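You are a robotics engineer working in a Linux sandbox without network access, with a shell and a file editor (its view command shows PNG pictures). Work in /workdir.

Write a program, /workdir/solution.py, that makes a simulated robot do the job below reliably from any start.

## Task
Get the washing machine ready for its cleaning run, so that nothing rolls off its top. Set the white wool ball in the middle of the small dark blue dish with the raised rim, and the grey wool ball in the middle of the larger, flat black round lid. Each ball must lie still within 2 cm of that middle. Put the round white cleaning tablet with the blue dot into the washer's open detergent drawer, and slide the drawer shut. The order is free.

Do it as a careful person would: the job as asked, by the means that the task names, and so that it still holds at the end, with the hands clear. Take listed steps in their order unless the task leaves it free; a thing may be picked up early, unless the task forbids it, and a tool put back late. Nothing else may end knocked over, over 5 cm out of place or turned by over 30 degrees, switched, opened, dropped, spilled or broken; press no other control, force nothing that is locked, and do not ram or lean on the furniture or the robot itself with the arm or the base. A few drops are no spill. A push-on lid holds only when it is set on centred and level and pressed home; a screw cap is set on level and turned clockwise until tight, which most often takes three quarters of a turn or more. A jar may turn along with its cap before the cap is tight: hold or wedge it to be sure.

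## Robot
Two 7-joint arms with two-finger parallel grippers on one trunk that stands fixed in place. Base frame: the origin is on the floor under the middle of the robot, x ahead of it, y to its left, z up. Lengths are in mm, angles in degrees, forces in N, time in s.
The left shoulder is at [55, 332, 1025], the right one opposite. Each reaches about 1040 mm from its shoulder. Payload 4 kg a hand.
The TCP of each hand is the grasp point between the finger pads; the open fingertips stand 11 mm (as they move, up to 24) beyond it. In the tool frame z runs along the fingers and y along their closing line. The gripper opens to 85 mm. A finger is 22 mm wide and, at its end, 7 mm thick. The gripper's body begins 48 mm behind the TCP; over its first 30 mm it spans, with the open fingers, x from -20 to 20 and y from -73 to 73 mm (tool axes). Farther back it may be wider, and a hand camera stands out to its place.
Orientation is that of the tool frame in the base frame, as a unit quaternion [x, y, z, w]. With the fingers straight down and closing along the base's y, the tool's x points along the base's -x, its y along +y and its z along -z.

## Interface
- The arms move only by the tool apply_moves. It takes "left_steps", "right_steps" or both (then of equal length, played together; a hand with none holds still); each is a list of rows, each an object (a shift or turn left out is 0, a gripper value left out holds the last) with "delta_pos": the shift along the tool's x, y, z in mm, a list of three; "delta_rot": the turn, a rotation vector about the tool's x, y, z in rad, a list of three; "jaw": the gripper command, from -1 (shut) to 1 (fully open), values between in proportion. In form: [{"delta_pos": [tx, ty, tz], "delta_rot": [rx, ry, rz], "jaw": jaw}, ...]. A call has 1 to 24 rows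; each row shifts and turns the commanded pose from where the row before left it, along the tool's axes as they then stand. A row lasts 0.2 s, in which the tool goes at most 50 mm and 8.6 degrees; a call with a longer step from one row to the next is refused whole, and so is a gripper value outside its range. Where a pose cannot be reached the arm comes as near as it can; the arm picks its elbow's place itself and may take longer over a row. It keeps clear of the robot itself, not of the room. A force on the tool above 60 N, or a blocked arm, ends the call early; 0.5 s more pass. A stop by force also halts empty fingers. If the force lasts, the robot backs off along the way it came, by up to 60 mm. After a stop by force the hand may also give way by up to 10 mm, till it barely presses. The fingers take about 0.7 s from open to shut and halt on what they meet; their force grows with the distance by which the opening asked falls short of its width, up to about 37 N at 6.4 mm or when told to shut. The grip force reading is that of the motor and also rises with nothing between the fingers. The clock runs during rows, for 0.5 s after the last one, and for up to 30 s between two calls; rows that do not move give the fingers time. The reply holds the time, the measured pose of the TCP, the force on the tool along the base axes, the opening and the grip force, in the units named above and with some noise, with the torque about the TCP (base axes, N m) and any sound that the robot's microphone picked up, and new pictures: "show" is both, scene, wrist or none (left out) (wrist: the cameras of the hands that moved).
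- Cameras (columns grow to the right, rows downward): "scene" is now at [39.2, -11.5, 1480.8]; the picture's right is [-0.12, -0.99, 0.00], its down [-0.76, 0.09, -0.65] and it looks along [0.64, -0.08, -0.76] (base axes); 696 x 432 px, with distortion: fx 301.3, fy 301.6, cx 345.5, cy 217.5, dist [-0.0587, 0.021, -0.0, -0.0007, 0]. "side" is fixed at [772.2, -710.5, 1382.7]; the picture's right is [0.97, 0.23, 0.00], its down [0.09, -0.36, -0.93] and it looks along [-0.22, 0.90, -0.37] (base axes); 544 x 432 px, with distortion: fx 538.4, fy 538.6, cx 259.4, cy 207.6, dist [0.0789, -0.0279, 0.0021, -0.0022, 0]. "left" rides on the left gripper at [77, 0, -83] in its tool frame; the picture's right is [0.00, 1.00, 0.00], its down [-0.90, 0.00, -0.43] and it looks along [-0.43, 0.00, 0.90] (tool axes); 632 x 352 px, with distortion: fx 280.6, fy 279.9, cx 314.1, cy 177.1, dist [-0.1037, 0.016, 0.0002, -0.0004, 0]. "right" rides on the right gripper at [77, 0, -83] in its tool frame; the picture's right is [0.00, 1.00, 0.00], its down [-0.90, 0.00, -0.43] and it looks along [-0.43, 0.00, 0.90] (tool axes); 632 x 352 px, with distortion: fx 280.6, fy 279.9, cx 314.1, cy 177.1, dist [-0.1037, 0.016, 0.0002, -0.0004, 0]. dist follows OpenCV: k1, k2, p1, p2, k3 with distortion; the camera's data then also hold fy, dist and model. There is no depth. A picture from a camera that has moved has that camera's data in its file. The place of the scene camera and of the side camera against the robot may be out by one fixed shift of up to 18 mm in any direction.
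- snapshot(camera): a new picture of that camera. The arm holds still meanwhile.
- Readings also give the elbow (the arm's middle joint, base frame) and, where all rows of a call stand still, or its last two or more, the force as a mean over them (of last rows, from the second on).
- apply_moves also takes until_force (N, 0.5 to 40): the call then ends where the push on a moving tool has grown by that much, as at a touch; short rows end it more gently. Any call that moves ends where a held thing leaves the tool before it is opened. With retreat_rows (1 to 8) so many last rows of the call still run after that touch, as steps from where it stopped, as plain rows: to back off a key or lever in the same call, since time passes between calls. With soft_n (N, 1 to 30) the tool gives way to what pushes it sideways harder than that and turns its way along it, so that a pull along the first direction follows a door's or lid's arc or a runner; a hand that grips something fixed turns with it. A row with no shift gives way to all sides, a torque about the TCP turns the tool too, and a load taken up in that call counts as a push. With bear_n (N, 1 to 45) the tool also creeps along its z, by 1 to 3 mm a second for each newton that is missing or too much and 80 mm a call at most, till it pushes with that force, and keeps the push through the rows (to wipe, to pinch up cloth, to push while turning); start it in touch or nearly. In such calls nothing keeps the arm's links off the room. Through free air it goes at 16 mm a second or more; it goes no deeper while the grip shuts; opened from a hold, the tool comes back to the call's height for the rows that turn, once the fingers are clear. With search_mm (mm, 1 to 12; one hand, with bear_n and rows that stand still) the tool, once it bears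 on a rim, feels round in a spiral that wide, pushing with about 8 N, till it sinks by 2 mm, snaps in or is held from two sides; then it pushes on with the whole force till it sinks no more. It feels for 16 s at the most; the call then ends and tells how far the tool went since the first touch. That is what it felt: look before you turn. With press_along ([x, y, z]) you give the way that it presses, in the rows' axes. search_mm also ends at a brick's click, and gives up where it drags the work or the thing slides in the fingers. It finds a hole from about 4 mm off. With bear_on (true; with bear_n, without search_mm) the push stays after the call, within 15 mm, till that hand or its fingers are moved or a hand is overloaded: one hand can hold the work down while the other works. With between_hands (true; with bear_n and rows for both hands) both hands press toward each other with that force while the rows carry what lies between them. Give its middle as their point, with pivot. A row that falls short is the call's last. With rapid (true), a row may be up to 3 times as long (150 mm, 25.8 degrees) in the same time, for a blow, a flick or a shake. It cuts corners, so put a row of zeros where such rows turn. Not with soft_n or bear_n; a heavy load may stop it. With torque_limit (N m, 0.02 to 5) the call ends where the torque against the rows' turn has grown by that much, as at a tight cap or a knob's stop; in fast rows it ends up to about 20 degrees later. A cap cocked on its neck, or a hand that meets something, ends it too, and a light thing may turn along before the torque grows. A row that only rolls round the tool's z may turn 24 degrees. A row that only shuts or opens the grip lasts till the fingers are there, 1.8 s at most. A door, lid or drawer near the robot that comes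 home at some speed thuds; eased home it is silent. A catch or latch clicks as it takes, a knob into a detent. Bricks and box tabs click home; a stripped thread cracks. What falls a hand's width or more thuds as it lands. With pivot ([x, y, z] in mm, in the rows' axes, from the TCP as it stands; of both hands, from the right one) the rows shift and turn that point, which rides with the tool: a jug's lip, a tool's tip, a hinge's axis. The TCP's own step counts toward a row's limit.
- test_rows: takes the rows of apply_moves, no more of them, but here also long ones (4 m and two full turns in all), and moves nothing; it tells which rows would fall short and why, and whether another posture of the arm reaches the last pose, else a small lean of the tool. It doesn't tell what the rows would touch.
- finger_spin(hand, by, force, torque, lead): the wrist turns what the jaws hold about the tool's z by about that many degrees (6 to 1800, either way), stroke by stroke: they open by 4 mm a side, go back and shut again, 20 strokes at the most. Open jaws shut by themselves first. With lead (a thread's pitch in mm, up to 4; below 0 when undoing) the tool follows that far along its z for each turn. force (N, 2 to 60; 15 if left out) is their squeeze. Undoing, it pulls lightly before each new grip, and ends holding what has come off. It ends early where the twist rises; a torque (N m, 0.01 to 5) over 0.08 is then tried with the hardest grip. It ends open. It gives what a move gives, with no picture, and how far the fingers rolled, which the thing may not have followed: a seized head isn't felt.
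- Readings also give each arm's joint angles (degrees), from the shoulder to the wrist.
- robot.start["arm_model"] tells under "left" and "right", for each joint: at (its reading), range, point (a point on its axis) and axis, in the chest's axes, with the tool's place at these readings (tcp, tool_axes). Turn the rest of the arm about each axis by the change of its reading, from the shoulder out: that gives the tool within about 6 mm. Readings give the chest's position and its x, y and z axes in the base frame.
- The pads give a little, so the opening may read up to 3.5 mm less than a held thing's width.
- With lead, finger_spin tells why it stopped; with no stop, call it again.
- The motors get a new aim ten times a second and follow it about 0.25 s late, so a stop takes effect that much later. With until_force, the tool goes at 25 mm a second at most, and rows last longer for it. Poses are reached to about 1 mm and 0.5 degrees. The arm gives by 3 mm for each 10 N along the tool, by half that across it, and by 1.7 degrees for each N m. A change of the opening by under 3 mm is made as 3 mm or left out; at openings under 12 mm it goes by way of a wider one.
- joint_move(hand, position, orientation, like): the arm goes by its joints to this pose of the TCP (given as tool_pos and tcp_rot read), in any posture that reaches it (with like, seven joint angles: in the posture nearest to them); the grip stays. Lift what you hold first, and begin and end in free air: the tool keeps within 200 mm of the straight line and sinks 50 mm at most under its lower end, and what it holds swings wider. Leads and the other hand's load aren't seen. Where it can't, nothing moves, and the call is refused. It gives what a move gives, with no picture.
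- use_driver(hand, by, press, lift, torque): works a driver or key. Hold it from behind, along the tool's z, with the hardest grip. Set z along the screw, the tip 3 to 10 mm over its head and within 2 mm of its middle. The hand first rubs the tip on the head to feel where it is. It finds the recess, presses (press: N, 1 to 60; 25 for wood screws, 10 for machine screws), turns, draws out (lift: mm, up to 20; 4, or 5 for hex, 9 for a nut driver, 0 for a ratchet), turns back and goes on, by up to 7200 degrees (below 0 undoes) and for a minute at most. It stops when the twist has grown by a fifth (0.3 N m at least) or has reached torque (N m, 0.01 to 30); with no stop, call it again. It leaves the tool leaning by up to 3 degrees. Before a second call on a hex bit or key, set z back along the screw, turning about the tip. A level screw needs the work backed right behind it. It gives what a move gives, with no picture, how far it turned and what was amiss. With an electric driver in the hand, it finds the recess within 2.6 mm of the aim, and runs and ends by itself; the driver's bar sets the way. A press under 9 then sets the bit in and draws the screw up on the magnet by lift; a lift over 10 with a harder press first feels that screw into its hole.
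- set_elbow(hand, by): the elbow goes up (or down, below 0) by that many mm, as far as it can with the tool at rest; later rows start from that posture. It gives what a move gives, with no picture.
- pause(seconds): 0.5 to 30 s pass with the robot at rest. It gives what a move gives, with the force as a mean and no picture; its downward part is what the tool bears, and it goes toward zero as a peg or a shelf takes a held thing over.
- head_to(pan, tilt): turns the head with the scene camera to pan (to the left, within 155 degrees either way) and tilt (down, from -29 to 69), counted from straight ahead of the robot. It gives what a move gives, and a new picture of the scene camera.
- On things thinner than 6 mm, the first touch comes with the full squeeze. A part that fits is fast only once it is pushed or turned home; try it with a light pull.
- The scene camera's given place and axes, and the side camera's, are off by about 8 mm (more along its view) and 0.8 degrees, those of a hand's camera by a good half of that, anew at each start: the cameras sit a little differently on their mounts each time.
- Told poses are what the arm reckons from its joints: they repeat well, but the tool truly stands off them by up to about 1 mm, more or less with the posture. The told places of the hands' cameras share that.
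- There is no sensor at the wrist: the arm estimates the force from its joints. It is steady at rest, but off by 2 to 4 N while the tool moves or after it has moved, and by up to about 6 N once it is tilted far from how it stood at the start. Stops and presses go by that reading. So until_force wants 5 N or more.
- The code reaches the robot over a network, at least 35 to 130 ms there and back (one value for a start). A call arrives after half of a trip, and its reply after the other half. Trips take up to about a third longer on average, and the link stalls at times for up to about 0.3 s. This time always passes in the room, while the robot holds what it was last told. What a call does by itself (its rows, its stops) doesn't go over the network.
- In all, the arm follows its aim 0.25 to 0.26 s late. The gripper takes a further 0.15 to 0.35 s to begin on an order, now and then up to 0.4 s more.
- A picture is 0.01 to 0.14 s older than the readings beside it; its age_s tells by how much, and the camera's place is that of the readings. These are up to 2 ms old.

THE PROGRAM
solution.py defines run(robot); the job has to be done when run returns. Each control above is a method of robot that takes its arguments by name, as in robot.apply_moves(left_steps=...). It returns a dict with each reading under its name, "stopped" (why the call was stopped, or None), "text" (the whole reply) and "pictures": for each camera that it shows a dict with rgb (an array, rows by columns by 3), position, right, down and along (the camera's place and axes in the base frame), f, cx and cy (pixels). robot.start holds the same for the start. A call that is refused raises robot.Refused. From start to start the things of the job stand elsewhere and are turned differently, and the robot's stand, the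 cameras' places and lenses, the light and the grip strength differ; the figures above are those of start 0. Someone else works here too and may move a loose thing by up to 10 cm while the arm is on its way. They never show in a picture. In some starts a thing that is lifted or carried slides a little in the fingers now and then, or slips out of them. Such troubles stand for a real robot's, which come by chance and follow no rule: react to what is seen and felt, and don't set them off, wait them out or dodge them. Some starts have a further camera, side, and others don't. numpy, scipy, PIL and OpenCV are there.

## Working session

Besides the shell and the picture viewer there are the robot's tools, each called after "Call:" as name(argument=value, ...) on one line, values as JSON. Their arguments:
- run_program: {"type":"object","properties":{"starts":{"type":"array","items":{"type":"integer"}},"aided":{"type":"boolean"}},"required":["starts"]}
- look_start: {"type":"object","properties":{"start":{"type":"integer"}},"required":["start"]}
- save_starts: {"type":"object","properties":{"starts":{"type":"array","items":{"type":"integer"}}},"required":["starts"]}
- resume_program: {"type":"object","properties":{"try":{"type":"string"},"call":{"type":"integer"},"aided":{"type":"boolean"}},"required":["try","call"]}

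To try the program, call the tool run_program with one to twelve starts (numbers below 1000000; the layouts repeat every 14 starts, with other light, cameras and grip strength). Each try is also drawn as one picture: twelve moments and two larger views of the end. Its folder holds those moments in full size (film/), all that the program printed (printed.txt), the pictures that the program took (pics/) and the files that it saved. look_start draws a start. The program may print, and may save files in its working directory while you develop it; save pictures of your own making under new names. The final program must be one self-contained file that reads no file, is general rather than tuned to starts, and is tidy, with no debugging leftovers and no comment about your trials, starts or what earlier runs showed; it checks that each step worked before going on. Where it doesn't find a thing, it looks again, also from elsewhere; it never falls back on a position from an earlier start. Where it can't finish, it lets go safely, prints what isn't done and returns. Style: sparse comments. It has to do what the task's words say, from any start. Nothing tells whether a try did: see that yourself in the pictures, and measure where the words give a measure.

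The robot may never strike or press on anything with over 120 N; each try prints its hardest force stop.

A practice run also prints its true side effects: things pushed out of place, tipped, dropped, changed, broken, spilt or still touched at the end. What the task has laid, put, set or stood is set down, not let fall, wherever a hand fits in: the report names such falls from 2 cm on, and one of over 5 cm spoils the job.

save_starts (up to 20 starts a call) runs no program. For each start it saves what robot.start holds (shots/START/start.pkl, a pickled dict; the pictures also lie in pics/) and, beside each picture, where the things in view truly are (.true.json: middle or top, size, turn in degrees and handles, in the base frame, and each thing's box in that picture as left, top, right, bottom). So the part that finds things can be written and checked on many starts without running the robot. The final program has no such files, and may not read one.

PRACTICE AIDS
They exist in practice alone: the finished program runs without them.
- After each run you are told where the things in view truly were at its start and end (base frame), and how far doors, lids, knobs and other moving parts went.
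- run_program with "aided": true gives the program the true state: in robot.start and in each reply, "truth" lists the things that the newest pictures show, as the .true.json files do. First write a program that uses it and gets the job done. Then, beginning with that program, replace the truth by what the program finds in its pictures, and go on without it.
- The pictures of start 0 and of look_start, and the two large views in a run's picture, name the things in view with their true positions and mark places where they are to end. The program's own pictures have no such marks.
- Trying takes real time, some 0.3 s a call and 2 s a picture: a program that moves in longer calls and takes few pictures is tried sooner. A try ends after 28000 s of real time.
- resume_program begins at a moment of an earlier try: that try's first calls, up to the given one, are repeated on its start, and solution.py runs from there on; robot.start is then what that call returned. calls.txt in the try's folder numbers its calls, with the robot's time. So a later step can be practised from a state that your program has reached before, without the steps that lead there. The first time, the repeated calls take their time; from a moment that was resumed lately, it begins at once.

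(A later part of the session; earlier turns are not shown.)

```bash
cd /workdir/runs; ls 029_start73/pics | tr '\n' ' '; echo; ls 029_start77/pics | tr '\n' ' '; echo; cat /workdir/dev/pics.py; cat /workdir/dev/tr.sh; cat /workdir/dev/build.sh
```

```text
000_left.json 000_left.png 000_right.json 000_right.png 000_scene.json 000_scene.png 000_side.json 000_side.png 007_scene.json 007_scene.png 009_left.json 009_left.png 012_left.json 012_left.png 014_left.json 014_left.png 016_left.json 016_left.png 019_left.json 019_left.png 022_left.json 022_left.png 028_right.json 028_right.png 031_right.json 031_right.png 048_right.json 048_right.png 067_left.json 067_left.png 070_left.json 070_left.png 072_left.json 072_left.png 079_left.json 079_left.png 081_left.json 081_left.png 091_left.json 091_left.png 093_left.json 093_left.png 095_left.json 095_left.png 098_left.json 098_left.png 105_left.json 105_left.png 107_left.json 107_left.png 116_left.json 116_left.png 118_left.json 118_left.png 127_scene.json 127_scene.png 
000_left.json 000_left.png 000_right.json 000_right.png 000_scene.json 000_scene.png 000_side.json 000_side.png 005_scene.json 005_scene.png 007_left.json 007_left.png 010_left.json 010_left.png 012_left.json 012_left.png 014_left.json 014_left.png 017_left.json 017_left.png 020_left.json 020_left.png 026_right.json 026_right.png 029_right.json 029_right.png 046_right.json 046_right.png 065_left.json 065_left.png 068_left.json 068_left.png 070_left.json 070_left.png 077_left.json 077_left.png 080_left.json 080_left.png 089_left.json 089_left.png 093_right.json 093_right.png 095_right.json 095_right.png 103_right.json 103_right.png 105_right.json 105_right.png 114_right.json 114_right.png 116_right.json 116_right.png 125_scene.json 125_scene.png 
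from env import *
import json,os
def load_pics(run):
    out=[]
    for f in sorted(glob.glob(f'/workdir/runs/{run}/pics/*.png')):
        n,cam=os.path.basename(f)[:-4].split('_')[:2]
        if n=='000' or not os.path.exists(f[:-4]+'.json'): continue
        p=json.load(open(f[:-4]+'.json'));p['rgb']=cv2.imread(f)[...,::-1].copy()
        T=None
        if cam!='scene':
            C=np.array([p['right'],p['down'],p['along']]);K=np.array([[0,1,0],[-.9026,0,-.4305],[-.4305,0,.9026]])
            R=C.T@K;T=(np.array(p['position'])-R@[77,0,-83],R)
        out.append(dict(n=int(n),cam=cam,pic=p,tool=T))
    return out
def survey_of(run):
    L=load_pics(run);s=int(run.split('start')[1])
    job=Job(types.SimpleNamespace(start=lib.load(s%14)))
    scene=View(L[0]['pic']);rough=find_washer(scene,(540,200,0),260,10,range(-12,13,4),False)
    tops=job.left.views([(e['pic'],*e['tool']) for e in L[1:5]]);front=job.left.views([(L[5]['pic'],*L[5]['tool'])])[0]
    w=find_washer(front,rough.origin,48,4,rough.yaw+np.array([-2,0,2]),True)
    job.scene_shift=measure_scene_shift(scene,w);scene.position+=job.scene_shift@scene.axes
    job.room=Room(w);return job,[scene,front,*tops],L
def start_truth(s):
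    T=lib.truth(s%14);b=sorted([t['centre'] for t in T if t['name']=='dryer ball'],key=lambda c:c[1])
    g=lambda n:np.array([t['centre'] for t in T if t['name']==n][0])
    return {'white ball':np.array(b[0]),'grey ball':np.array(b[-1]),'dish':g('soap coaster'),'lid':g('black lid'),'tablet':g('washer cleaning tablet')}
# tr.sh RUN FROM TO
sed -n "/^$2 /,/^$3 /p" /workdir/runs/$1/trace.txt | grep -v "^ *\(try\|shade\|fit\|sharp\)" | sed 's/ apply / /; s/<\(move_ball\|load_tablet\|seat_ball\):[0-9]*//g; s/ stop=None | //; s/\.0\([],]\)/\1/g; s/washer cleaning //' | cut -c1-${4:-150}
cd /workdir/dev; cat src/[a-e]_*.py src/z_dev.py > ../solution.py; python -m py_compile ../solution.py && wc -l ../solution.py
```

```bash
cd /workdir/runs; python3 - <<'E'
import cv2,numpy as np
a=[cv2.imread(f'029_start73/pics/{n}_left.png') for n in ('079','081','091','093')]
b=[cv2.imread(f'029_start77/pics/{n}_left.png') for n in ('077','080','089','070')]
im=np.vstack([np.hstack(a[:2]),np.hstack(a[2:]),np.hstack(b[:2]),np.hstack(b[2:])])
cv2.imwrite('/workdir/dev/lid_shift.png',im)
E
ls 029_start73/film 029_start77/film
```

```text
029_start73/film:
00_0s.png
01_12s.png
02_26s.png
03_49s.png
04_64s.png
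05_83s.png
06_98s.png
07_118s.png
08_135s.png
09_152s.png
10_183s.png
11_192s.png

029_start77/film:
00_0s.png
01_13s.png
02_39s.png
03_53s.png
04_68s.png
05_87s.png
06_100s.png
07_121s.png
08_136s.png
09_155s.png
10_184s.png
11_194s.png
```

View /workdir/dev/lid_shift.png

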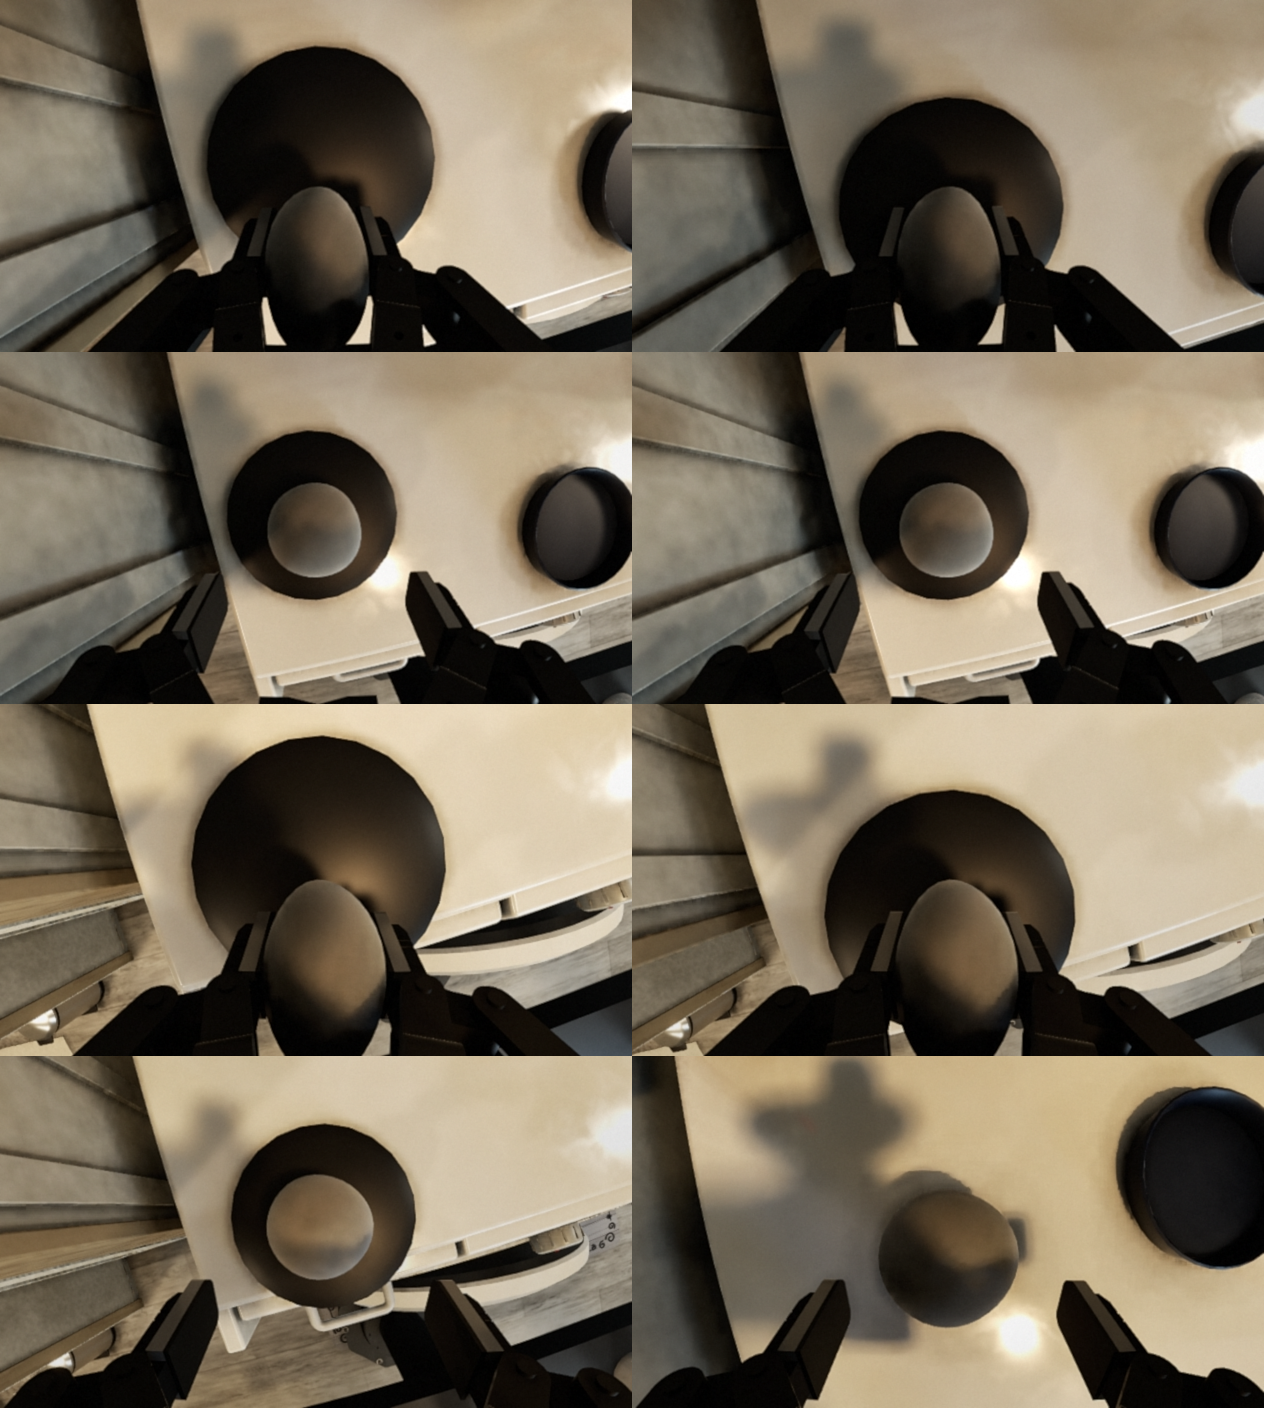

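Call:
run_program(starts=[82,83,1004,2077,3150,4223,5296,6369,7442,8515,9588,10661], aided=false)

```text
start 82: the program ran to its end; ended at 193 s after 106 calls; force stops 0; side effects: none; picture: runs/030_start82/film.png
truly, at the start (base frame, mm): dryer ball middle [789.0, -34.0, 1003.0], turned -174.0 degrees; soap coaster middle [539.0, -66.0, 979.0], turned 133.0 degrees; dryer ball middle [808.0, 113.0, 1003.0], turned -51.0 degrees; black lid middle [597.0, 216.0, 976.0], turned -109.0 degrees; washer cleaning tablet middle [508.0, -215.0, 979.0], turned -25.0 degrees; detergent drawer top [470.0, 177.0, 868.0], turned 0.0 degrees; detergent drawer middle [395.0, 177.0, 894.0], slid to 125.0 (shut 0.0, open 170.0); wash program dial middle [441.0, -57.0, 911.0], turned to 50.0 degrees (shut 0.0, open 200.0); stain spray trigger middle [701.0, -150.0, 1150.0], turned to -0.0 degrees (shut 0.0, open 20.0); washer power button middle [439.0, -217.0, 881.0], slid to -0.0 (shut 0.0, open 4.0); stain spray middle [690.0, -180.0, 1083.0], turned -110.0 degrees; washer start button middle [439.0, -282.0, 881.0], slid to -0.0 (shut 0.0, open 4.0)
truly, at the end (base frame, mm): dryer ball middle [537.0, -65.0, 1007.0], turned 174.0 degrees; soap coaster middle [539.0, -66.0, 979.0], turned 133.0 degrees; dryer ball middle [597.0, 216.0, 1015.0], turned -47.0 degrees; black lid middle [597.0, 216.0, 976.0], turned -109.0 degrees; washer cleaning tablet middle [533.0, 178.0, 876.0], turned 17.0 degrees; detergent drawer middle [520.0, 177.0, 894.0], slid to 0.0 (shut 0.0, open 170.0); washer start button middle [439.0, -282.0, 881.0], slid to -0.0 (shut 0.0, open 4.0)
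truly, parts that move: detergent drawer slides from 0 (shut) to 170 (open) mm: 125 at the start, -0 to 125 on the way, 0 at the end; wash program dial turns from 0 (shut) to 200 (open) degrees: 50 at the start, 50 to 50 on the way, 50 at the end; stain spray trigger turns from 0 (shut) to 20 (open) degrees: -0 at the start, -0 to -0 on the way, -0 at the end; washer power button slides from 0 (shut) to 4 (open) mm: -0 at the start, -0 to -0 on the way, -0 at the end; washer start button slides from 0 (shut) to 4 (open) mm: -0 at the start, -0 to -0 on the way, -0 at the end; washer door turns from 0 (shut) to 125 (open) degrees: 4.5 at the start, 4.5 to 4.5 on the way, 4.5 at the end; washer hot valve turns from 0 (shut) to 90 (open) degrees: 90 at the start, 90 to 90 on the way, 90 at the end; washer cold valve turns from 0 (shut) to 90 (open) degrees: 90 at the start, 90 to 90 on the way, 90 at the end
The washer is ready.

start 83: the program ran to its end; ended at 180 s after 100 calls; force stops 0; side effects: none; picture: runs/030_start83/film.png
truly, at the start (base frame, mm): dryer ball middle [799.0, -30.0, 1003.0], turned -43.0 degrees; soap coaster middle [528.0, -3.0, 979.0], turned 178.0 degrees; dryer ball middle [776.0, 188.0, 1003.0], turned 113.0 degrees; black lid middle [575.0, 166.0, 976.0], turned -166.0 degrees; washer cleaning tablet middle [557.0, -120.0, 979.0], turned -171.0 degrees; detergent drawer top [470.0, 227.0, 868.0], turned 0.0 degrees; detergent drawer middle [395.0, 227.0, 894.0], slid to 125.0 (shut 0.0, open 170.0); wash program dial middle [441.0, -7.0, 911.0], turned to 50.0 degrees (shut 0.0, open 200.0); washer power button middle [439.0, -167.0, 881.0], slid to -0.0 (shut 0.0, open 4.0); stain spray middle [690.0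, -130.0, 1083.0], turned -110.0 degrees; washer start button middle [439.0, -232.0, 881.0], slid to -0.0 (shut 0.0, open 4.0)
truly, at the end (base frame, mm): dryer ball middle [528.0, -3.0, 1007.0], turned -31.0 degrees; soap coaster middle [528.0, -3.0, 979.0], turned 178.0 degrees; dryer ball middle [573.0, 166.0, 1015.0], turned 107.0 degrees; black lid middle [575.0, 166.0, 976.0], turned -166.0 degrees; washer cleaning tablet middle [531.0, 228.0, 876.0], turned -133.0 degrees; detergent drawer middle [520.0, 227.0, 894.0], slid to 0.0 (shut 0.0, open 170.0)
truly, parts that move: detergent drawer slides from 0 (shut) to 170 (open) mm: 125 at the start, -0 to 125 on the way, 0 at the end; wash program dial turns from 0 (shut) to 200 (open) degrees: 50 at the start, 50 to 50 on the way, 50 at the end; washer power button slides from 0 (shut) to 4 (open) mm: -0 at the start, -0 to -0 on the way, -0 at the end; washer start button slides from 0 (shut) to 4 (open) mm: -0 at the start, -0 to -0 on the way, -0 at the end; stain spray trigger turns from 0 (shut) to 20 (open) degrees: -0 at the start, -0 to -0 on the way, -0 at the end; washer door turns from 0 (shut) to 125 (open) degrees: 4.5 at the start, 4.5 to 4.5 on the way, 4.5 at the end; washer hot valve turns from 0 (shut) to 90 (open) degrees: 90 at the start, 90 to 90 on the way, 90 at the end; washer cold valve turns from 0 (shut) to 90 (open) degrees: 90 at the start, 90 to 90 on the way, 90 at the end
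The washer is ready.

start 1004: the program ran to its end; ended at 183 s after 100 calls; force stops 0; side effects: none; picture: runs/030_start1004/film.png
truly, at the start (base frame, mm): dryer ball middle [911.0, -30.0, 1003.0], turned -68.0 degrees; soap coaster middle [616.0, -55.0, 979.0], turned -180.0 degrees; dryer ball middle [889.0, 120.0, 1003.0], turned -153.0 degrees; black lid middle [648.0, 142.0, 976.0], turned -150.0 degrees; washer cleaning tablet middle [569.0, -212.0, 979.0], turned 157.0 degrees; detergent drawer top [520.0, 127.0, 868.0], turned 0.0 degrees; detergent drawer middle [445.0, 127.0, 894.0], slid to 125.0 (shut 0.0, open 170.0); wash program dial middle [491.0, -107.0, 911.0], turned to 50.0 degrees (shut 0.0, open 200.0); washer power button middle [489.0, -267.0, 881.0], slid to -0.0 (shut 0.0, open 4.0); washer start button middle [489.0, -332.0, 881.0], slid to -0.0 (shut 0.0, open 4.0); stain spray middle [740.0, -230.0, 1083.0], turned -110.0 degrees
truly, at the end (base frame, mm): dryer ball middle [618.0, -55.0, 1007.0], turned -76.0 degrees; soap coaster middle [616.0, -55.0, 979.0], turned -180.0 degrees; dryer ball middle [646.0, 143.0, 1015.0], turned -155.0 degrees; black lid middle [648.0, 142.0, 976.0], turned -150.0 degrees; washer cleaning tablet middle [582.0, 127.0, 876.0], turned -155.0 degrees; detergent drawer middle [570.0, 127.0, 894.0], slid to 0.0 (shut 0.0, open 170.0); washer start button middle [489.0, -332.0, 881.0], slid to -0.0 (shut 0.0, open 4.0); washer power button middle [489.0, -267.0, 881.0], slid to -0.0 (shut 0.0, open 4.0)
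truly, parts that move: detergent drawer slides from 0 (shut) to 170 (open) mm: 125 at the start, -0 to 125 on the way, 0 at the end; wash program dial turns from 0 (shut) to 200 (open) degrees: 50 at the start, 50 to 50 on the way, 50 at the end; washer power button slides from 0 (shut) to 4 (open) mm: -0 at the start, -0 to -0 on the way, -0 at the end; washer start button slides from 0 (shut) to 4 (open) mm: -0 at the start, -0 to -0 on the way, -0 at the end; stain spray trigger turns from 0 (shut) to 20 (open) degrees: -0 at the start, -0 to -0 on the way, -0 at the end; washer door turns from 0 (shut) to 125 (open) degrees: 4.5 at the start, 4.5 to 4.5 on the way, 4.5 at the end; washer hot valve turns from 0 (shut) to 90 (open) degrees: 90 at the start, 90 to 90 on the way, 90 at the end; washer cold valve turns from 0 (shut) to 90 (open) degrees: 90 at the start, 90 to 90 on the way, 90 at the end
The washer is ready.

start 2077: the program ran to its end; ended at 190 s after 102 calls; force stops 0; side effects: none; picture: runs/030_start2077/film.png
truly, at the start (base frame, mm): dryer ball middle [959.0, -5.0, 1003.0], turned -90.0 degrees; soap coaster middle [578.0, -68.0, 979.0], turned 2.0 degrees; dryer ball middle [790.0, 238.0, 1003.0], turned 165.0 degrees; black lid middle [615.0, 178.0, 976.0], turned -160.0 degrees; washer cleaning tablet middle [594.0, -351.0, 979.0], turned -85.0 degrees; detergent drawer top [520.0, 177.0, 868.0], turned 0.0 degrees; detergent drawer middle [445.0, 177.0, 894.0], slid to 125.0 (shut 0.0, open 170.0); wash program dial middle [491.0, -57.0, 911.0], turned to 50.0 degrees (shut 0.0, open 200.0); washer power button middle [489.0, -217.0, 881.0], slid to -0.0 (shut 0.0, open 4.0); washer start button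 middle [489.0, -282.0, 881.0], slid to -0.0 (shut 0.0, open 4.0); stain spray trigger middle [751.0, -150.0, 1150.0], turned to -0.0 degrees (shut 0.0, open 20.0); stain spray middle [740.0, -180.0, 1083.0], turned -110.0 degrees
truly, at the end (base frame, mm): dryer ball middle [579.0, -67.0, 1007.0], turned -101.0 degrees; soap coaster middle [578.0, -68.0, 979.0], turned 2.0 degrees; dryer ball middle [614.0, 179.0, 1015.0], turned 132.0 degrees; black lid middle [614.0, 175.0, 976.0], turned -160.0 degrees; washer cleaning tablet middle [583.0, 175.0, 876.0], turned -23.0 degrees; detergent drawer middle [570.0, 177.0, 894.0], slid to -0.0 (shut 0.0, open 170.0); washer start button middle [489.0, -282.0, 881.0], slid to -0.0 (shut 0.0, open 4.0)
truly, parts that move: detergent drawer slides from 0 (shut) to 170 (open) mm: 125 at the start, -0 to 125 on the way, -0 at the end; wash program dial turns from 0 (shut) to 200 (open) degrees: 50 at the start, 50 to 50 on the way, 50 at the end; washer power button slides from 0 (shut) to 4 (open) mm: -0 at the start, -0 to -0 on the way, -0 at the end; washer start button slides from 0 (shut) to 4 (open) mm: -0 at the start, -0 to -0 on the way, -0 at the end; stain spray trigger turns from 0 (shut) to 20 (open) degrees: -0 at the start, -0 to -0 on the way, -0 at the end; washer door turns from 0 (shut) to 125 (open) degrees: 4.5 at the start, 4.5 to 4.5 on the way, 4.5 at the end; washer hot valve turns from 0 (shut) to 90 (open) degrees: 90 at the start, 90 to 90 on the way, 90 at the end; washer cold valve turns from 0 (shut) to 90 (open) degrees: 90 at the start, 90 to 90 on the way, 90 at the end
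The washer is ready.

start 3150: the program ran to its end; ended at 899 s after 580 calls; force stops 0; side effects: none; picture: runs/030_start3150/film.png
truly, at the start (base frame, mm): dryer ball middle [829.0, 166.0, 1003.0], turned 116.0 degrees; soap coaster middle [548.0, -26.0, 979.0], turned 173.0 degrees; dryer ball middle [729.0, 246.0, 1003.0], turned -171.0 degrees; black lid middle [562.0, 257.0, 976.0], turned 132.0 degrees; washer cleaning tablet middle [523.0, -276.0, 979.0], turned -6.0 degrees; detergent drawer top [470.0, 227.0, 868.0], turned 0.0 degrees; detergent drawer middle [395.0, 227.0, 894.0], slid to 125.0 (shut 0.0, open 170.0); wash program dial middle [441.0, -7.0, 911.0], turned to 50.0 degrees (shut 0.0, open 200.0); washer power button middle [439.0, -167.0, 881.0], slid to -0.0 (shut 0.0, open 4.0); stain spray trigger middle [701.0, -100.0, 1150.0], turned to -0.0 degrees (shut 0.0, open 20.0); stain spray middle [690.0, -130.0, 1083.0], turned -110.0 degrees; washer start button middle [439.0, -232.0, 881.0], slid to -0.0 (shut 0.0, open 4.0)
truly, at the end (base frame, mm): dryer ball middle [790.0, 159.0, 1003.0], turned 117.0 degrees; soap coaster middle [614.0, -25.0, 979.0], turned 174.0 degrees; dryer ball middle [558.0, 261.0, 1015.0], turned -171.0 degrees; black lid middle [561.0, 256.0, 976.0], turned 132.0 degrees; washer cleaning tablet middle [527.0, 229.0, 876.0], turned 98.0 degrees; detergent drawer middle [520.0, 227.0, 894.0], slid to 0.0 (shut 0.0, open 170.0)
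truly, parts that move: detergent drawer slides from 0 (shut) to 170 (open) mm: 125 at the start, -0 to 125 on the way, 0 at the end; wash program dial turns from 0 (shut) to 200 (open) degrees: 50 at the start, 50 to 50 on the way, 50 at the end; washer power button slides from 0 (shut) to 4 (open) mm: -0 at the start, -0 to -0 on the way, -0 at the end; stain spray trigger turns from 0 (shut) to 20 (open) degrees: -0 at the start, -0 to -0 on the way, -0 at the end; washer start button slides from 0 (shut) to 4 (open) mm: -0 at the start, -0 to -0 on the way, -0 at the end; washer hot valve turns from 0 (shut) to 90 (open) degrees: 90 at the start, 90 to 90 on the way, 90 at the end; washer cold valve turns from 0 (shut) to 90 (open) degrees: 90 at the start, 90 to 90 on the way, 90 at the end; washer door turns from 0 (shut) to 125 (open) degrees: 4.5 at the start, 4.5 to 4.5 on the way, 4.5 at the end
Setback: the right arm was stopped: stopped in row 13 (right hand): the held thing left the tool; the commanded pose is now the measured one
Setback: there is no room over the dish
Setback: there is no room over the dish
Setback: there is no room over the dish
Setback: there is no room over the dish
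Setback: there is no room over the dish
Setback: there is no room over the dish
Setback: there is no room over the dish
Setback: there is no room over the dish
Setback: there is no room over the dish
Not done: white ball in the dish

start 4223: the program ran to its end; ended at 196 s after 103 calls; force stops 0; side effects: none; picture: runs/030_start4223/film.png
truly, at the start (base frame, mm): dryer ball middle [858.0, 135.0, 1003.0], turned 150.0 degrees; soap coaster middle [547.0, -28.0, 979.0], turned 173.0 degrees; dryer ball middle [783.0, 259.0, 1003.0], turned -135.0 degrees; black lid middle [578.0, 212.0, 976.0], turned 145.0 degrees; washer cleaning tablet middle [545.0, -212.0, 979.0], turned -109.0 degrees; detergent drawer top [470.0, 227.0, 868.0], turned 0.0 degrees; detergent drawer middle [395.0, 227.0, 894.0], slid to 125.0 (shut 0.0, open 170.0); wash program dial middle [441.0, -7.0, 911.0], turned to 50.0 degrees (shut 0.0, open 200.0); stain spray trigger middle [701.0, -100.0, 1150.0], turned to -0.0 degrees (shut 0.0, open 20.0); stain spray middle [690.0, -130.0, 1083.0], turned -110.0 degrees; washer power button middle [439.0, -167.0, 881.0], slid to -0.0 (shut 0.0, open 4.0); washer start button middle [439.0, -232.0, 881.0], slid to -0.0 (shut 0.0, open 4.0)
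truly, at the end (base frame, mm): dryer ball middle [548.0, -28.0, 1007.0], turned 127.0 degrees; soap coaster middle [547.0, -28.0, 979.0], turned 173.0 degrees; dryer ball middle [576.0, 214.0, 1015.0], turned -142.0 degrees; black lid middle [578.0, 212.0, 976.0], turned 145.0 degrees; washer cleaning tablet middle [531.0, 230.0, 876.0], turned -62.0 degrees; detergent drawer middle [520.0, 227.0, 894.0], slid to 0.0 (shut 0.0, open 170.0)
truly, parts that move: detergent drawer slides from 0 (shut) to 170 (open) mm: 125 at the start, -0 to 125 on the way, 0 at the end; wash program dial turns from 0 (shut) to 200 (open) degrees: 50 at the start, 50 to 50 on the way, 50 at the end; stain spray trigger turns from 0 (shut) to 20 (open) degrees: -0 at the start, -0 to -0 on the way, -0 at the end; washer power button slides from 0 (shut) to 4 (open) mm: -0 at the start, -0 to -0 on the way, -0 at the end; washer start button slides from 0 (shut) to 4 (open) mm: -0 at the start, -0 to -0 on the way, -0 at the end; washer door turns from 0 (shut) to 125 (open) degrees: 4.5 at the start, 4.5 to 4.5 on the way, 4.5 at the end; washer hot valve turns from 0 (shut) to 90 (open) degrees: 90 at the start, 90 to 90 on the way, 90 at the end; washer cold valve turns from 0 (shut) to 90 (open) degrees: 90 at the start, 90 to 90 on the way, 90 at the end
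The washer is ready.

start 5296: the program ran to its end; ended at 195 s after 105 calls; force stops 0; side effects: none; picture: runs/030_start5296/film.png
truly, at the start (base frame, mm): dryer ball middle [892.0, -153.0, 1003.0], turned 80.0 degrees; soap coaster middle [520.0, -77.0, 979.0], turned -169.0 degrees; dryer ball middle [813.0, 120.0, 1003.0], turned -78.0 degrees; black lid middle [557.0, 217.0, 976.0], turned -75.0 degrees; washer cleaning tablet middle [543.0, -344.0, 979.0], turned -150.0 degrees; detergent drawer top [470.0, 177.0, 868.0], turned 0.0 degrees; detergent drawer middle [395.0, 177.0, 894.0], slid to 125.0 (shut 0.0, open 170.0); wash program dial middle [441.0, -57.0, 911.0], turned to 50.0 degrees (shut 0.0, open 200.0); washer power button middle [439.0, -217.0, 881.0], slid to -0.0 (shut 0.0, open 4.0); stain spray middle [690.0, -180.0, 1083.0], turned -110.0 degrees; washer start button middle [439.0, -282.0, 881.0], slid to -0.0 (shut 0.0, open 4.0)
truly, at the end (base frame, mm): dryer ball middle [520.0, -77.0, 1007.0], turned 134.0 degrees; soap coaster middle [520.0, -77.0, 979.0], turned -169.0 degrees; dryer ball middle [558.0, 217.0, 1015.0], turned -75.0 degrees; black lid middle [558.0, 222.0, 976.0], turned -75.0 degrees; washer cleaning tablet middle [533.0, 179.0, 876.0], turned -86.0 degrees; detergent drawer middle [520.0, 177.0, 894.0], slid to 0.0 (shut 0.0, open 170.0); washer start button middle [439.0, -282.0, 881.0], slid to -0.0 (shut 0.0, open 4.0)
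truly, parts that move: detergent drawer slides from 0 (shut) to 170 (open) mm: 125 at the start, -0 to 125 on the way, 0 at the end; wash program dial turns from 0 (shut) to 200 (open) degrees: 50 at the start, 50 to 50 on the way, 50 at the end; washer power button slides from 0 (shut) to 4 (open) mm: -0 at the start, -0 to -0 on the way, -0 at the end; washer start button slides from 0 (shut) to 4 (open) mm: -0 at the start, -0 to -0 on the way, -0 at the end; stain spray trigger turns from 0 (shut) to 20 (open) degrees: -0 at the start, -0 to -0 on the way, -0 at the end; washer door turns from 0 (shut) to 125 (open) degrees: 4.5 at the start, 4.5 to 4.5 on the way, 4.5 at the end; washer hot valve turns from 0 (shut) to 90 (open) degrees: 90 at the start, 90 to 90 on the way, 90 at the end; washer cold valve turns from 0 (shut) to 90 (open) degrees: 90 at the start, 90 to 90 on the way, 90 at the end
The washer is ready.

start 6369: the program ran to its end; ended at 182 s after 100 calls; force stops 0; side effects: none; picture: runs/030_start6369/film.png
truly, at the start (base frame, mm): dryer ball middle [799.0, -30.0, 1003.0], turned -43.0 degrees; soap coaster middle [528.0, -3.0, 979.0], turned 178.0 degrees; dryer ball middle [776.0, 188.0, 1003.0], turned 113.0 degrees; black lid middle [575.0, 166.0, 976.0], turned -166.0 degrees; washer cleaning tablet middle [557.0, -120.0, 979.0], turned -171.0 degrees; detergent drawer top [470.0, 227.0, 868.0], turned 0.0 degrees; detergent drawer middle [395.0, 227.0, 894.0], slid to 125.0 (shut 0.0, open 170.0); wash program dial middle [441.0, -7.0, 911.0], turned to 50.0 degrees (shut 0.0, open 200.0); washer power button middle [439.0, -167.0, 881.0], slid to -0.0 (shut 0.0, open 4.0); stain spray trigger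 middle [701.0, -100.0, 1150.0], turned to -0.0 degrees (shut 0.0, open 20.0); stain spray middle [690.0, -130.0, 1083.0], turned -110.0 degrees; washer start button middle [439.0, -232.0, 881.0], slid to -0.0 (shut 0.0, open 4.0)
truly, at the end (base frame, mm): dryer ball middle [525.0, -1.0, 1007.0], turned -44.0 degrees; soap coaster middle [528.0, -3.0, 979.0], turned 178.0 degrees; dryer ball middle [571.0, 167.0, 1015.0], turned 107.0 degrees; black lid middle [575.0, 166.0, 976.0], turned -166.0 degrees; washer cleaning tablet middle [531.0, 228.0, 876.0], turned -128.0 degrees; detergent drawer middle [520.0, 227.0, 894.0], slid to -0.0 (shut 0.0, open 170.0)
truly, parts that move: detergent drawer slides from 0 (shut) to 170 (open) mm: 125 at the start, -0 to 125 on the way, -0 at the end; wash program dial turns from 0 (shut) to 200 (open) degrees: 50 at the start, 50 to 50 on the way, 50 at the end; washer power button slides from 0 (shut) to 4 (open) mm: -0 at the start, -0 to -0 on the way, -0 at the end; stain spray trigger turns from 0 (shut) to 20 (open) degrees: -0 at the start, -0 to -0 on the way, -0 at the end; washer start button slides from 0 (shut) to 4 (open) mm: -0 at the start, -0 to -0 on the way, -0 at the end; washer door turns from 0 (shut) to 125 (open) degrees: 4.5 at the start, 4.5 to 4.5 on the way, 4.5 at the end; washer hot valve turns from 0 (shut) to 90 (open) degrees: 90 at the start, 90 to 90 on the way, 90 at the end; washer cold valve turns from 0 (shut) to 90 (open) degrees: 90 at the start, 90 to 90 on the way, 90 at the end
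The washer is ready.

start 7442: the program ran to its end; ended at 183 s after 102 calls; force stops 0; side effects: none; picture: runs/030_start7442/film.png
truly, at the start (base frame, mm): dryer ball middle [861.0, -34.0, 1003.0], turned 146.0 degrees; soap coaster middle [713.0, -45.0, 979.0], turned -1.0 degrees; dryer ball middle [778.0, 254.0, 1003.0], turned 92.0 degrees; black lid middle [618.0, 165.0, 976.0], turned -108.0 degrees; washer cleaning tablet middle [596.0, -317.0, 979.0], turned 66.0 degrees; detergent drawer top [520.0, 177.0, 868.0], turned 0.0 degrees; detergent drawer middle [445.0, 177.0, 894.0], slid to 125.0 (shut 0.0, open 170.0); wash program dial middle [491.0, -57.0, 911.0], turned to 50.0 degrees (shut 0.0, open 200.0); washer power button middle [489.0, -217.0, 881.0], slid to -0.0 (shut 0.0, open 4.0); washer start button middle [489.0, -282.0, 881.0], slid to -0.0 (shut 0.0, open 4.0); stain spray trigger middle [751.0, -150.0, 1150.0], turned to -0.0 degrees (shut 0.0, open 20.0); stain spray middle [740.0, -180.0, 1083.0], turned -110.0 degrees
truly, at the end (base frame, mm): dryer ball middle [714.0, -42.0, 1007.0], turned 144.0 degrees; soap coaster middle [711.0, -45.0, 979.0], turned 0.0 degrees; dryer ball middle [618.0, 163.0, 1015.0], turned 36.0 degrees; black lid middle [618.0, 165.0, 976.0], turned -108.0 degrees; washer cleaning tablet middle [582.0, 177.0, 876.0], turned 125.0 degrees; detergent drawer middle [570.0, 177.0, 894.0], slid to 0.0 (shut 0.0, open 170.0); washer start button middle [489.0, -282.0, 881.0], slid to -0.0 (shut 0.0, open 4.0)
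truly, parts that move: detergent drawer slides from 0 (shut) to 170 (open) mm: 125 at the start, -0 to 125 on the way, 0 at the end; wash program dial turns from 0 (shut) to 200 (open) degrees: 50 at the start, 50 to 50 on the way, 50 at the end; washer power button slides from 0 (shut) to 4 (open) mm: -0 at the start, -0 to -0 on the way, -0 at the end; washer start button slides from 0 (shut) to 4 (open) mm: -0 at the start, -0 to -0 on the way, -0 at the end; stain spray trigger turns from 0 (shut) to 20 (open) degrees: -0 at the start, -0 to -0 on the way, -0 at the end; washer door turns from 0 (shut) to 125 (open) degrees: 4.5 at the start, 4.5 to 4.5 on the way, 4.5 at the end; washer hot valve turns from 0 (shut) to 90 (open) degrees: 90 at the start, 90 to 90 on the way, 90 at the end; washer cold valve turns from 0 (shut) to 90 (open) degrees: 90 at the start, 90 to 90 on the way, 90 at the end
The washer is ready.

start 8515: the program ran to its end; ended at 180 s after 101 calls; force stops 0; side effects: none; picture: runs/030_start8515/film.png
truly, at the start (base frame, mm): dryer ball middle [803.0, -101.0, 1003.0], turned -45.0 degrees; soap coaster middle [560.0, -34.0, 979.0], turned 4.0 degrees; dryer ball middle [779.0, 229.0, 1003.0], turned -130.0 degrees; black lid middle [626.0, 199.0, 976.0], turned -175.0 degrees; washer cleaning tablet middle [556.0, -167.0, 979.0], turned -73.0 degrees; detergent drawer top [470.0, 177.0, 868.0], turned 0.0 degrees; detergent drawer middle [395.0, 177.0, 894.0], slid to 125.0 (shut 0.0, open 170.0); wash program dial middle [441.0, -57.0, 911.0], turned to 50.0 degrees (shut 0.0, open 200.0); stain spray trigger middle [701.0, -150.0, 1150.0], turned to -0.0 degrees (shut 0.0, open 20.0); washer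 power button middle [439.0, -217.0, 881.0], slid to -0.0 (shut 0.0, open 4.0); stain spray middle [690.0, -180.0, 1083.0], turned -110.0 degrees; washer start button middle [439.0, -282.0, 881.0], slid to -0.0 (shut 0.0, open 4.0)
truly, at the end (base frame, mm): dryer ball middle [555.0, -31.0, 1007.0], turned -27.0 degrees; soap coaster middle [560.0, -34.0, 979.0], turned 4.0 degrees; dryer ball middle [624.0, 200.0, 1015.0], turned -164.0 degrees; black lid middle [626.0, 199.0, 976.0], turned -175.0 degrees; washer cleaning tablet middle [530.0, 178.0, 876.0], turned -27.0 degrees; detergent drawer middle [520.0, 177.0, 894.0], slid to 0.0 (shut 0.0, open 170.0); washer start button middle [439.0, -282.0, 881.0], slid to -0.0 (shut 0.0, open 4.0)
truly, parts that move: detergent drawer slides from 0 (shut) to 170 (open) mm: 125 at the start, -0 to 125 on the way, 0 at the end; wash program dial turns from 0 (shut) to 200 (open) degrees: 50 at the start, 50 to 50 on the way, 50 at the end; stain spray trigger turns from 0 (shut) to 20 (open) degrees: -0 at the start, -0 to -0 on the way, -0 at the end; washer power button slides from 0 (shut) to 4 (open) mm: -0 at the start, -0 to -0 on the way, -0 at the end; washer start button slides from 0 (shut) to 4 (open) mm: -0 at the start, -0 to -0 on the way, -0 at the end; washer door turns from 0 (shut) to 125 (open) degrees: 4.5 at the start, 4.5 to 4.5 on the way, 4.5 at the end; washer hot valve turns from 0 (shut) to 90 (open) degrees: 90 at the start, 90 to 90 on the way, 90 at the end; washer cold valve turns from 0 (shut) to 90 (open) degrees: 90 at the start, 90 to 90 on the way, 90 at the end
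The washer is ready.

start 9588: the program ran to its end; ended at 192 s after 110 calls; force stops 0; side effects: none; picture: runs/030_start9588/film.png
truly, at the start (base frame, mm): dryer ball middle [789.0, -34.0, 1003.0], turned -174.0 degrees; soap coaster middle [539.0, -66.0, 979.0], turned 133.0 degrees; dryer ball middle [808.0, 113.0, 1003.0], turned -51.0 degrees; black lid middle [597.0, 216.0, 976.0], turned -109.0 degrees; washer cleaning tablet middle [508.0, -215.0, 979.0], turned -25.0 degrees; detergent drawer top [470.0, 177.0, 868.0], turned 0.0 degrees; detergent drawer middle [395.0, 177.0, 894.0], slid to 125.0 (shut 0.0, open 170.0); wash program dial middle [441.0, -57.0, 911.0], turned to 50.0 degrees (shut 0.0, open 200.0); washer power button middle [439.0, -217.0, 881.0], slid to -0.0 (shut 0.0, open 4.0); stain spray middle [690.0, -180.0, 1083.0], turned -110.0 degrees; washer start button middle [439.0, -282.0, 881.0], slid to -0.0 (shut 0.0, open 4.0)
truly, at the end (base frame, mm): dryer ball middle [541.0, -64.0, 1007.0], turned 176.0 degrees; soap coaster middle [538.0, -66.0, 979.0], turned 134.0 degrees; dryer ball middle [597.0, 217.0, 1015.0], turned -47.0 degrees; black lid middle [597.0, 216.0, 976.0], turned -109.0 degrees; washer cleaning tablet middle [531.0, 178.0, 876.0], turned 27.0 degrees; detergent drawer middle [520.0, 177.0, 894.0], slid to 0.0 (shut 0.0, open 170.0); washer start button middle [439.0, -282.0, 881.0], slid to -0.0 (shut 0.0, open 4.0)
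truly, parts that move: detergent drawer slides from 0 (shut) to 170 (open) mm: 125 at the start, -0 to 125 on the way, 0 at the end; wash program dial turns from 0 (shut) to 200 (open) degrees: 50 at the start, 50 to 50 on the way, 50 at the end; washer power button slides from 0 (shut) to 4 (open) mm: -0 at the start, -0 to -0 on the way, -0 at the end; washer start button slides from 0 (shut) to 4 (open) mm: -0 at the start, -0 to -0 on the way, -0 at the end; stain spray trigger turns from 0 (shut) to 20 (open) degrees: -0 at the start, -0 to -0 on the way, -0 at the end; washer door turns from 0 (shut) to 125 (open) degrees: 4.5 at the start, 4.5 to 4.5 on the way, 4.5 at the end; washer hot valve turns from 0 (shut) to 90 (open) degrees: 90 at the start, 90 to 90 on the way, 90 at the end; washer cold valve turns from 0 (shut) to 90 (open) degrees: 90 at the start, 90 to 90 on the way, 90 at the end
The washer is ready.

start 10661: the program ran to its end; ended at 192 s after 106 calls; force stops 0; side effects: none; picture: runs/030_start10661/film.png
truly, at the start (base frame, mm): dryer ball middle [924.0, -170.0, 1003.0], turned -77.0 degrees; soap coaster middle [800.0, -30.0, 979.0], turned -114.0 degrees; dryer ball middle [797.0, 141.0, 1003.0], turned -98.0 degrees; black lid middle [539.0, 185.0, 976.0], turned -3.0 degrees; washer cleaning tablet middle [565.0, -62.0, 979.0], turned -42.0 degrees; detergent drawer top [470.0, 177.0, 868.0], turned 0.0 degrees; detergent drawer middle [395.0, 177.0, 894.0], slid to 125.0 (shut 0.0, open 170.0); wash program dial middle [441.0, -57.0, 911.0], turned to 50.0 degrees (shut 0.0, open 200.0); washer start button middle [439.0, -282.0, 881.0], slid to -0.0 (shut 0.0, open 4.0)
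truly, at the end (base frame, mm): dryer ball middle [800.0, -30.0, 1007.0], turned -36.0 degrees; soap coaster middle [800.0, -30.0, 979.0], turned -114.0 degrees; dryer ball middle [537.0, 185.0, 1015.0], turned -100.0 degrees; black lid middle [539.0, 185.0, 976.0], turned -3.0 degrees; washer cleaning tablet middle [532.0, 182.0, 876.0], turned 27.0 degrees; detergent drawer middle [520.0, 177.0, 894.0], slid to 0.0 (shut 0.0, open 170.0); washer start button middle [439.0, -282.0, 881.0], slid to -0.0 (shut 0.0, open 4.0)
truly, parts that move: detergent drawer slides from 0 (shut) to 170 (open) mm: 125 at the start, -0 to 125 on the way, 0 at the end; wash program dial turns from 0 (shut) to 200 (open) degrees: 50 at the start, 50 to 50 on the way, 50 at the end; washer start button slides from 0 (shut) to 4 (open) mm: -0 at the start, -0 to -0 on the way, -0 at the end; stain spray trigger turns from 0 (shut) to 20 (open) degrees: -0 at the start, -0 to -0 on the way, -0 at the end; washer power button slides from 0 (shut) to 4 (open) mm: -0 at the start, -0 to -0 on the way, -0 at the end; washer tub turns from 0 (shut) to 360 (open) degrees: 0 at the start, 0 to 0 on the way, 0 at the end; washer door turns from 0 (shut) to 125 (open) degrees: 4.5 at the start, 4.5 to 4.5 on the way, 4.5 at the end; washer hot valve turns from 0 (shut) to 90 (open) degrees: 90 at the start, 90 to 90 on the way, 90 at the end
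The washer is ready.
```

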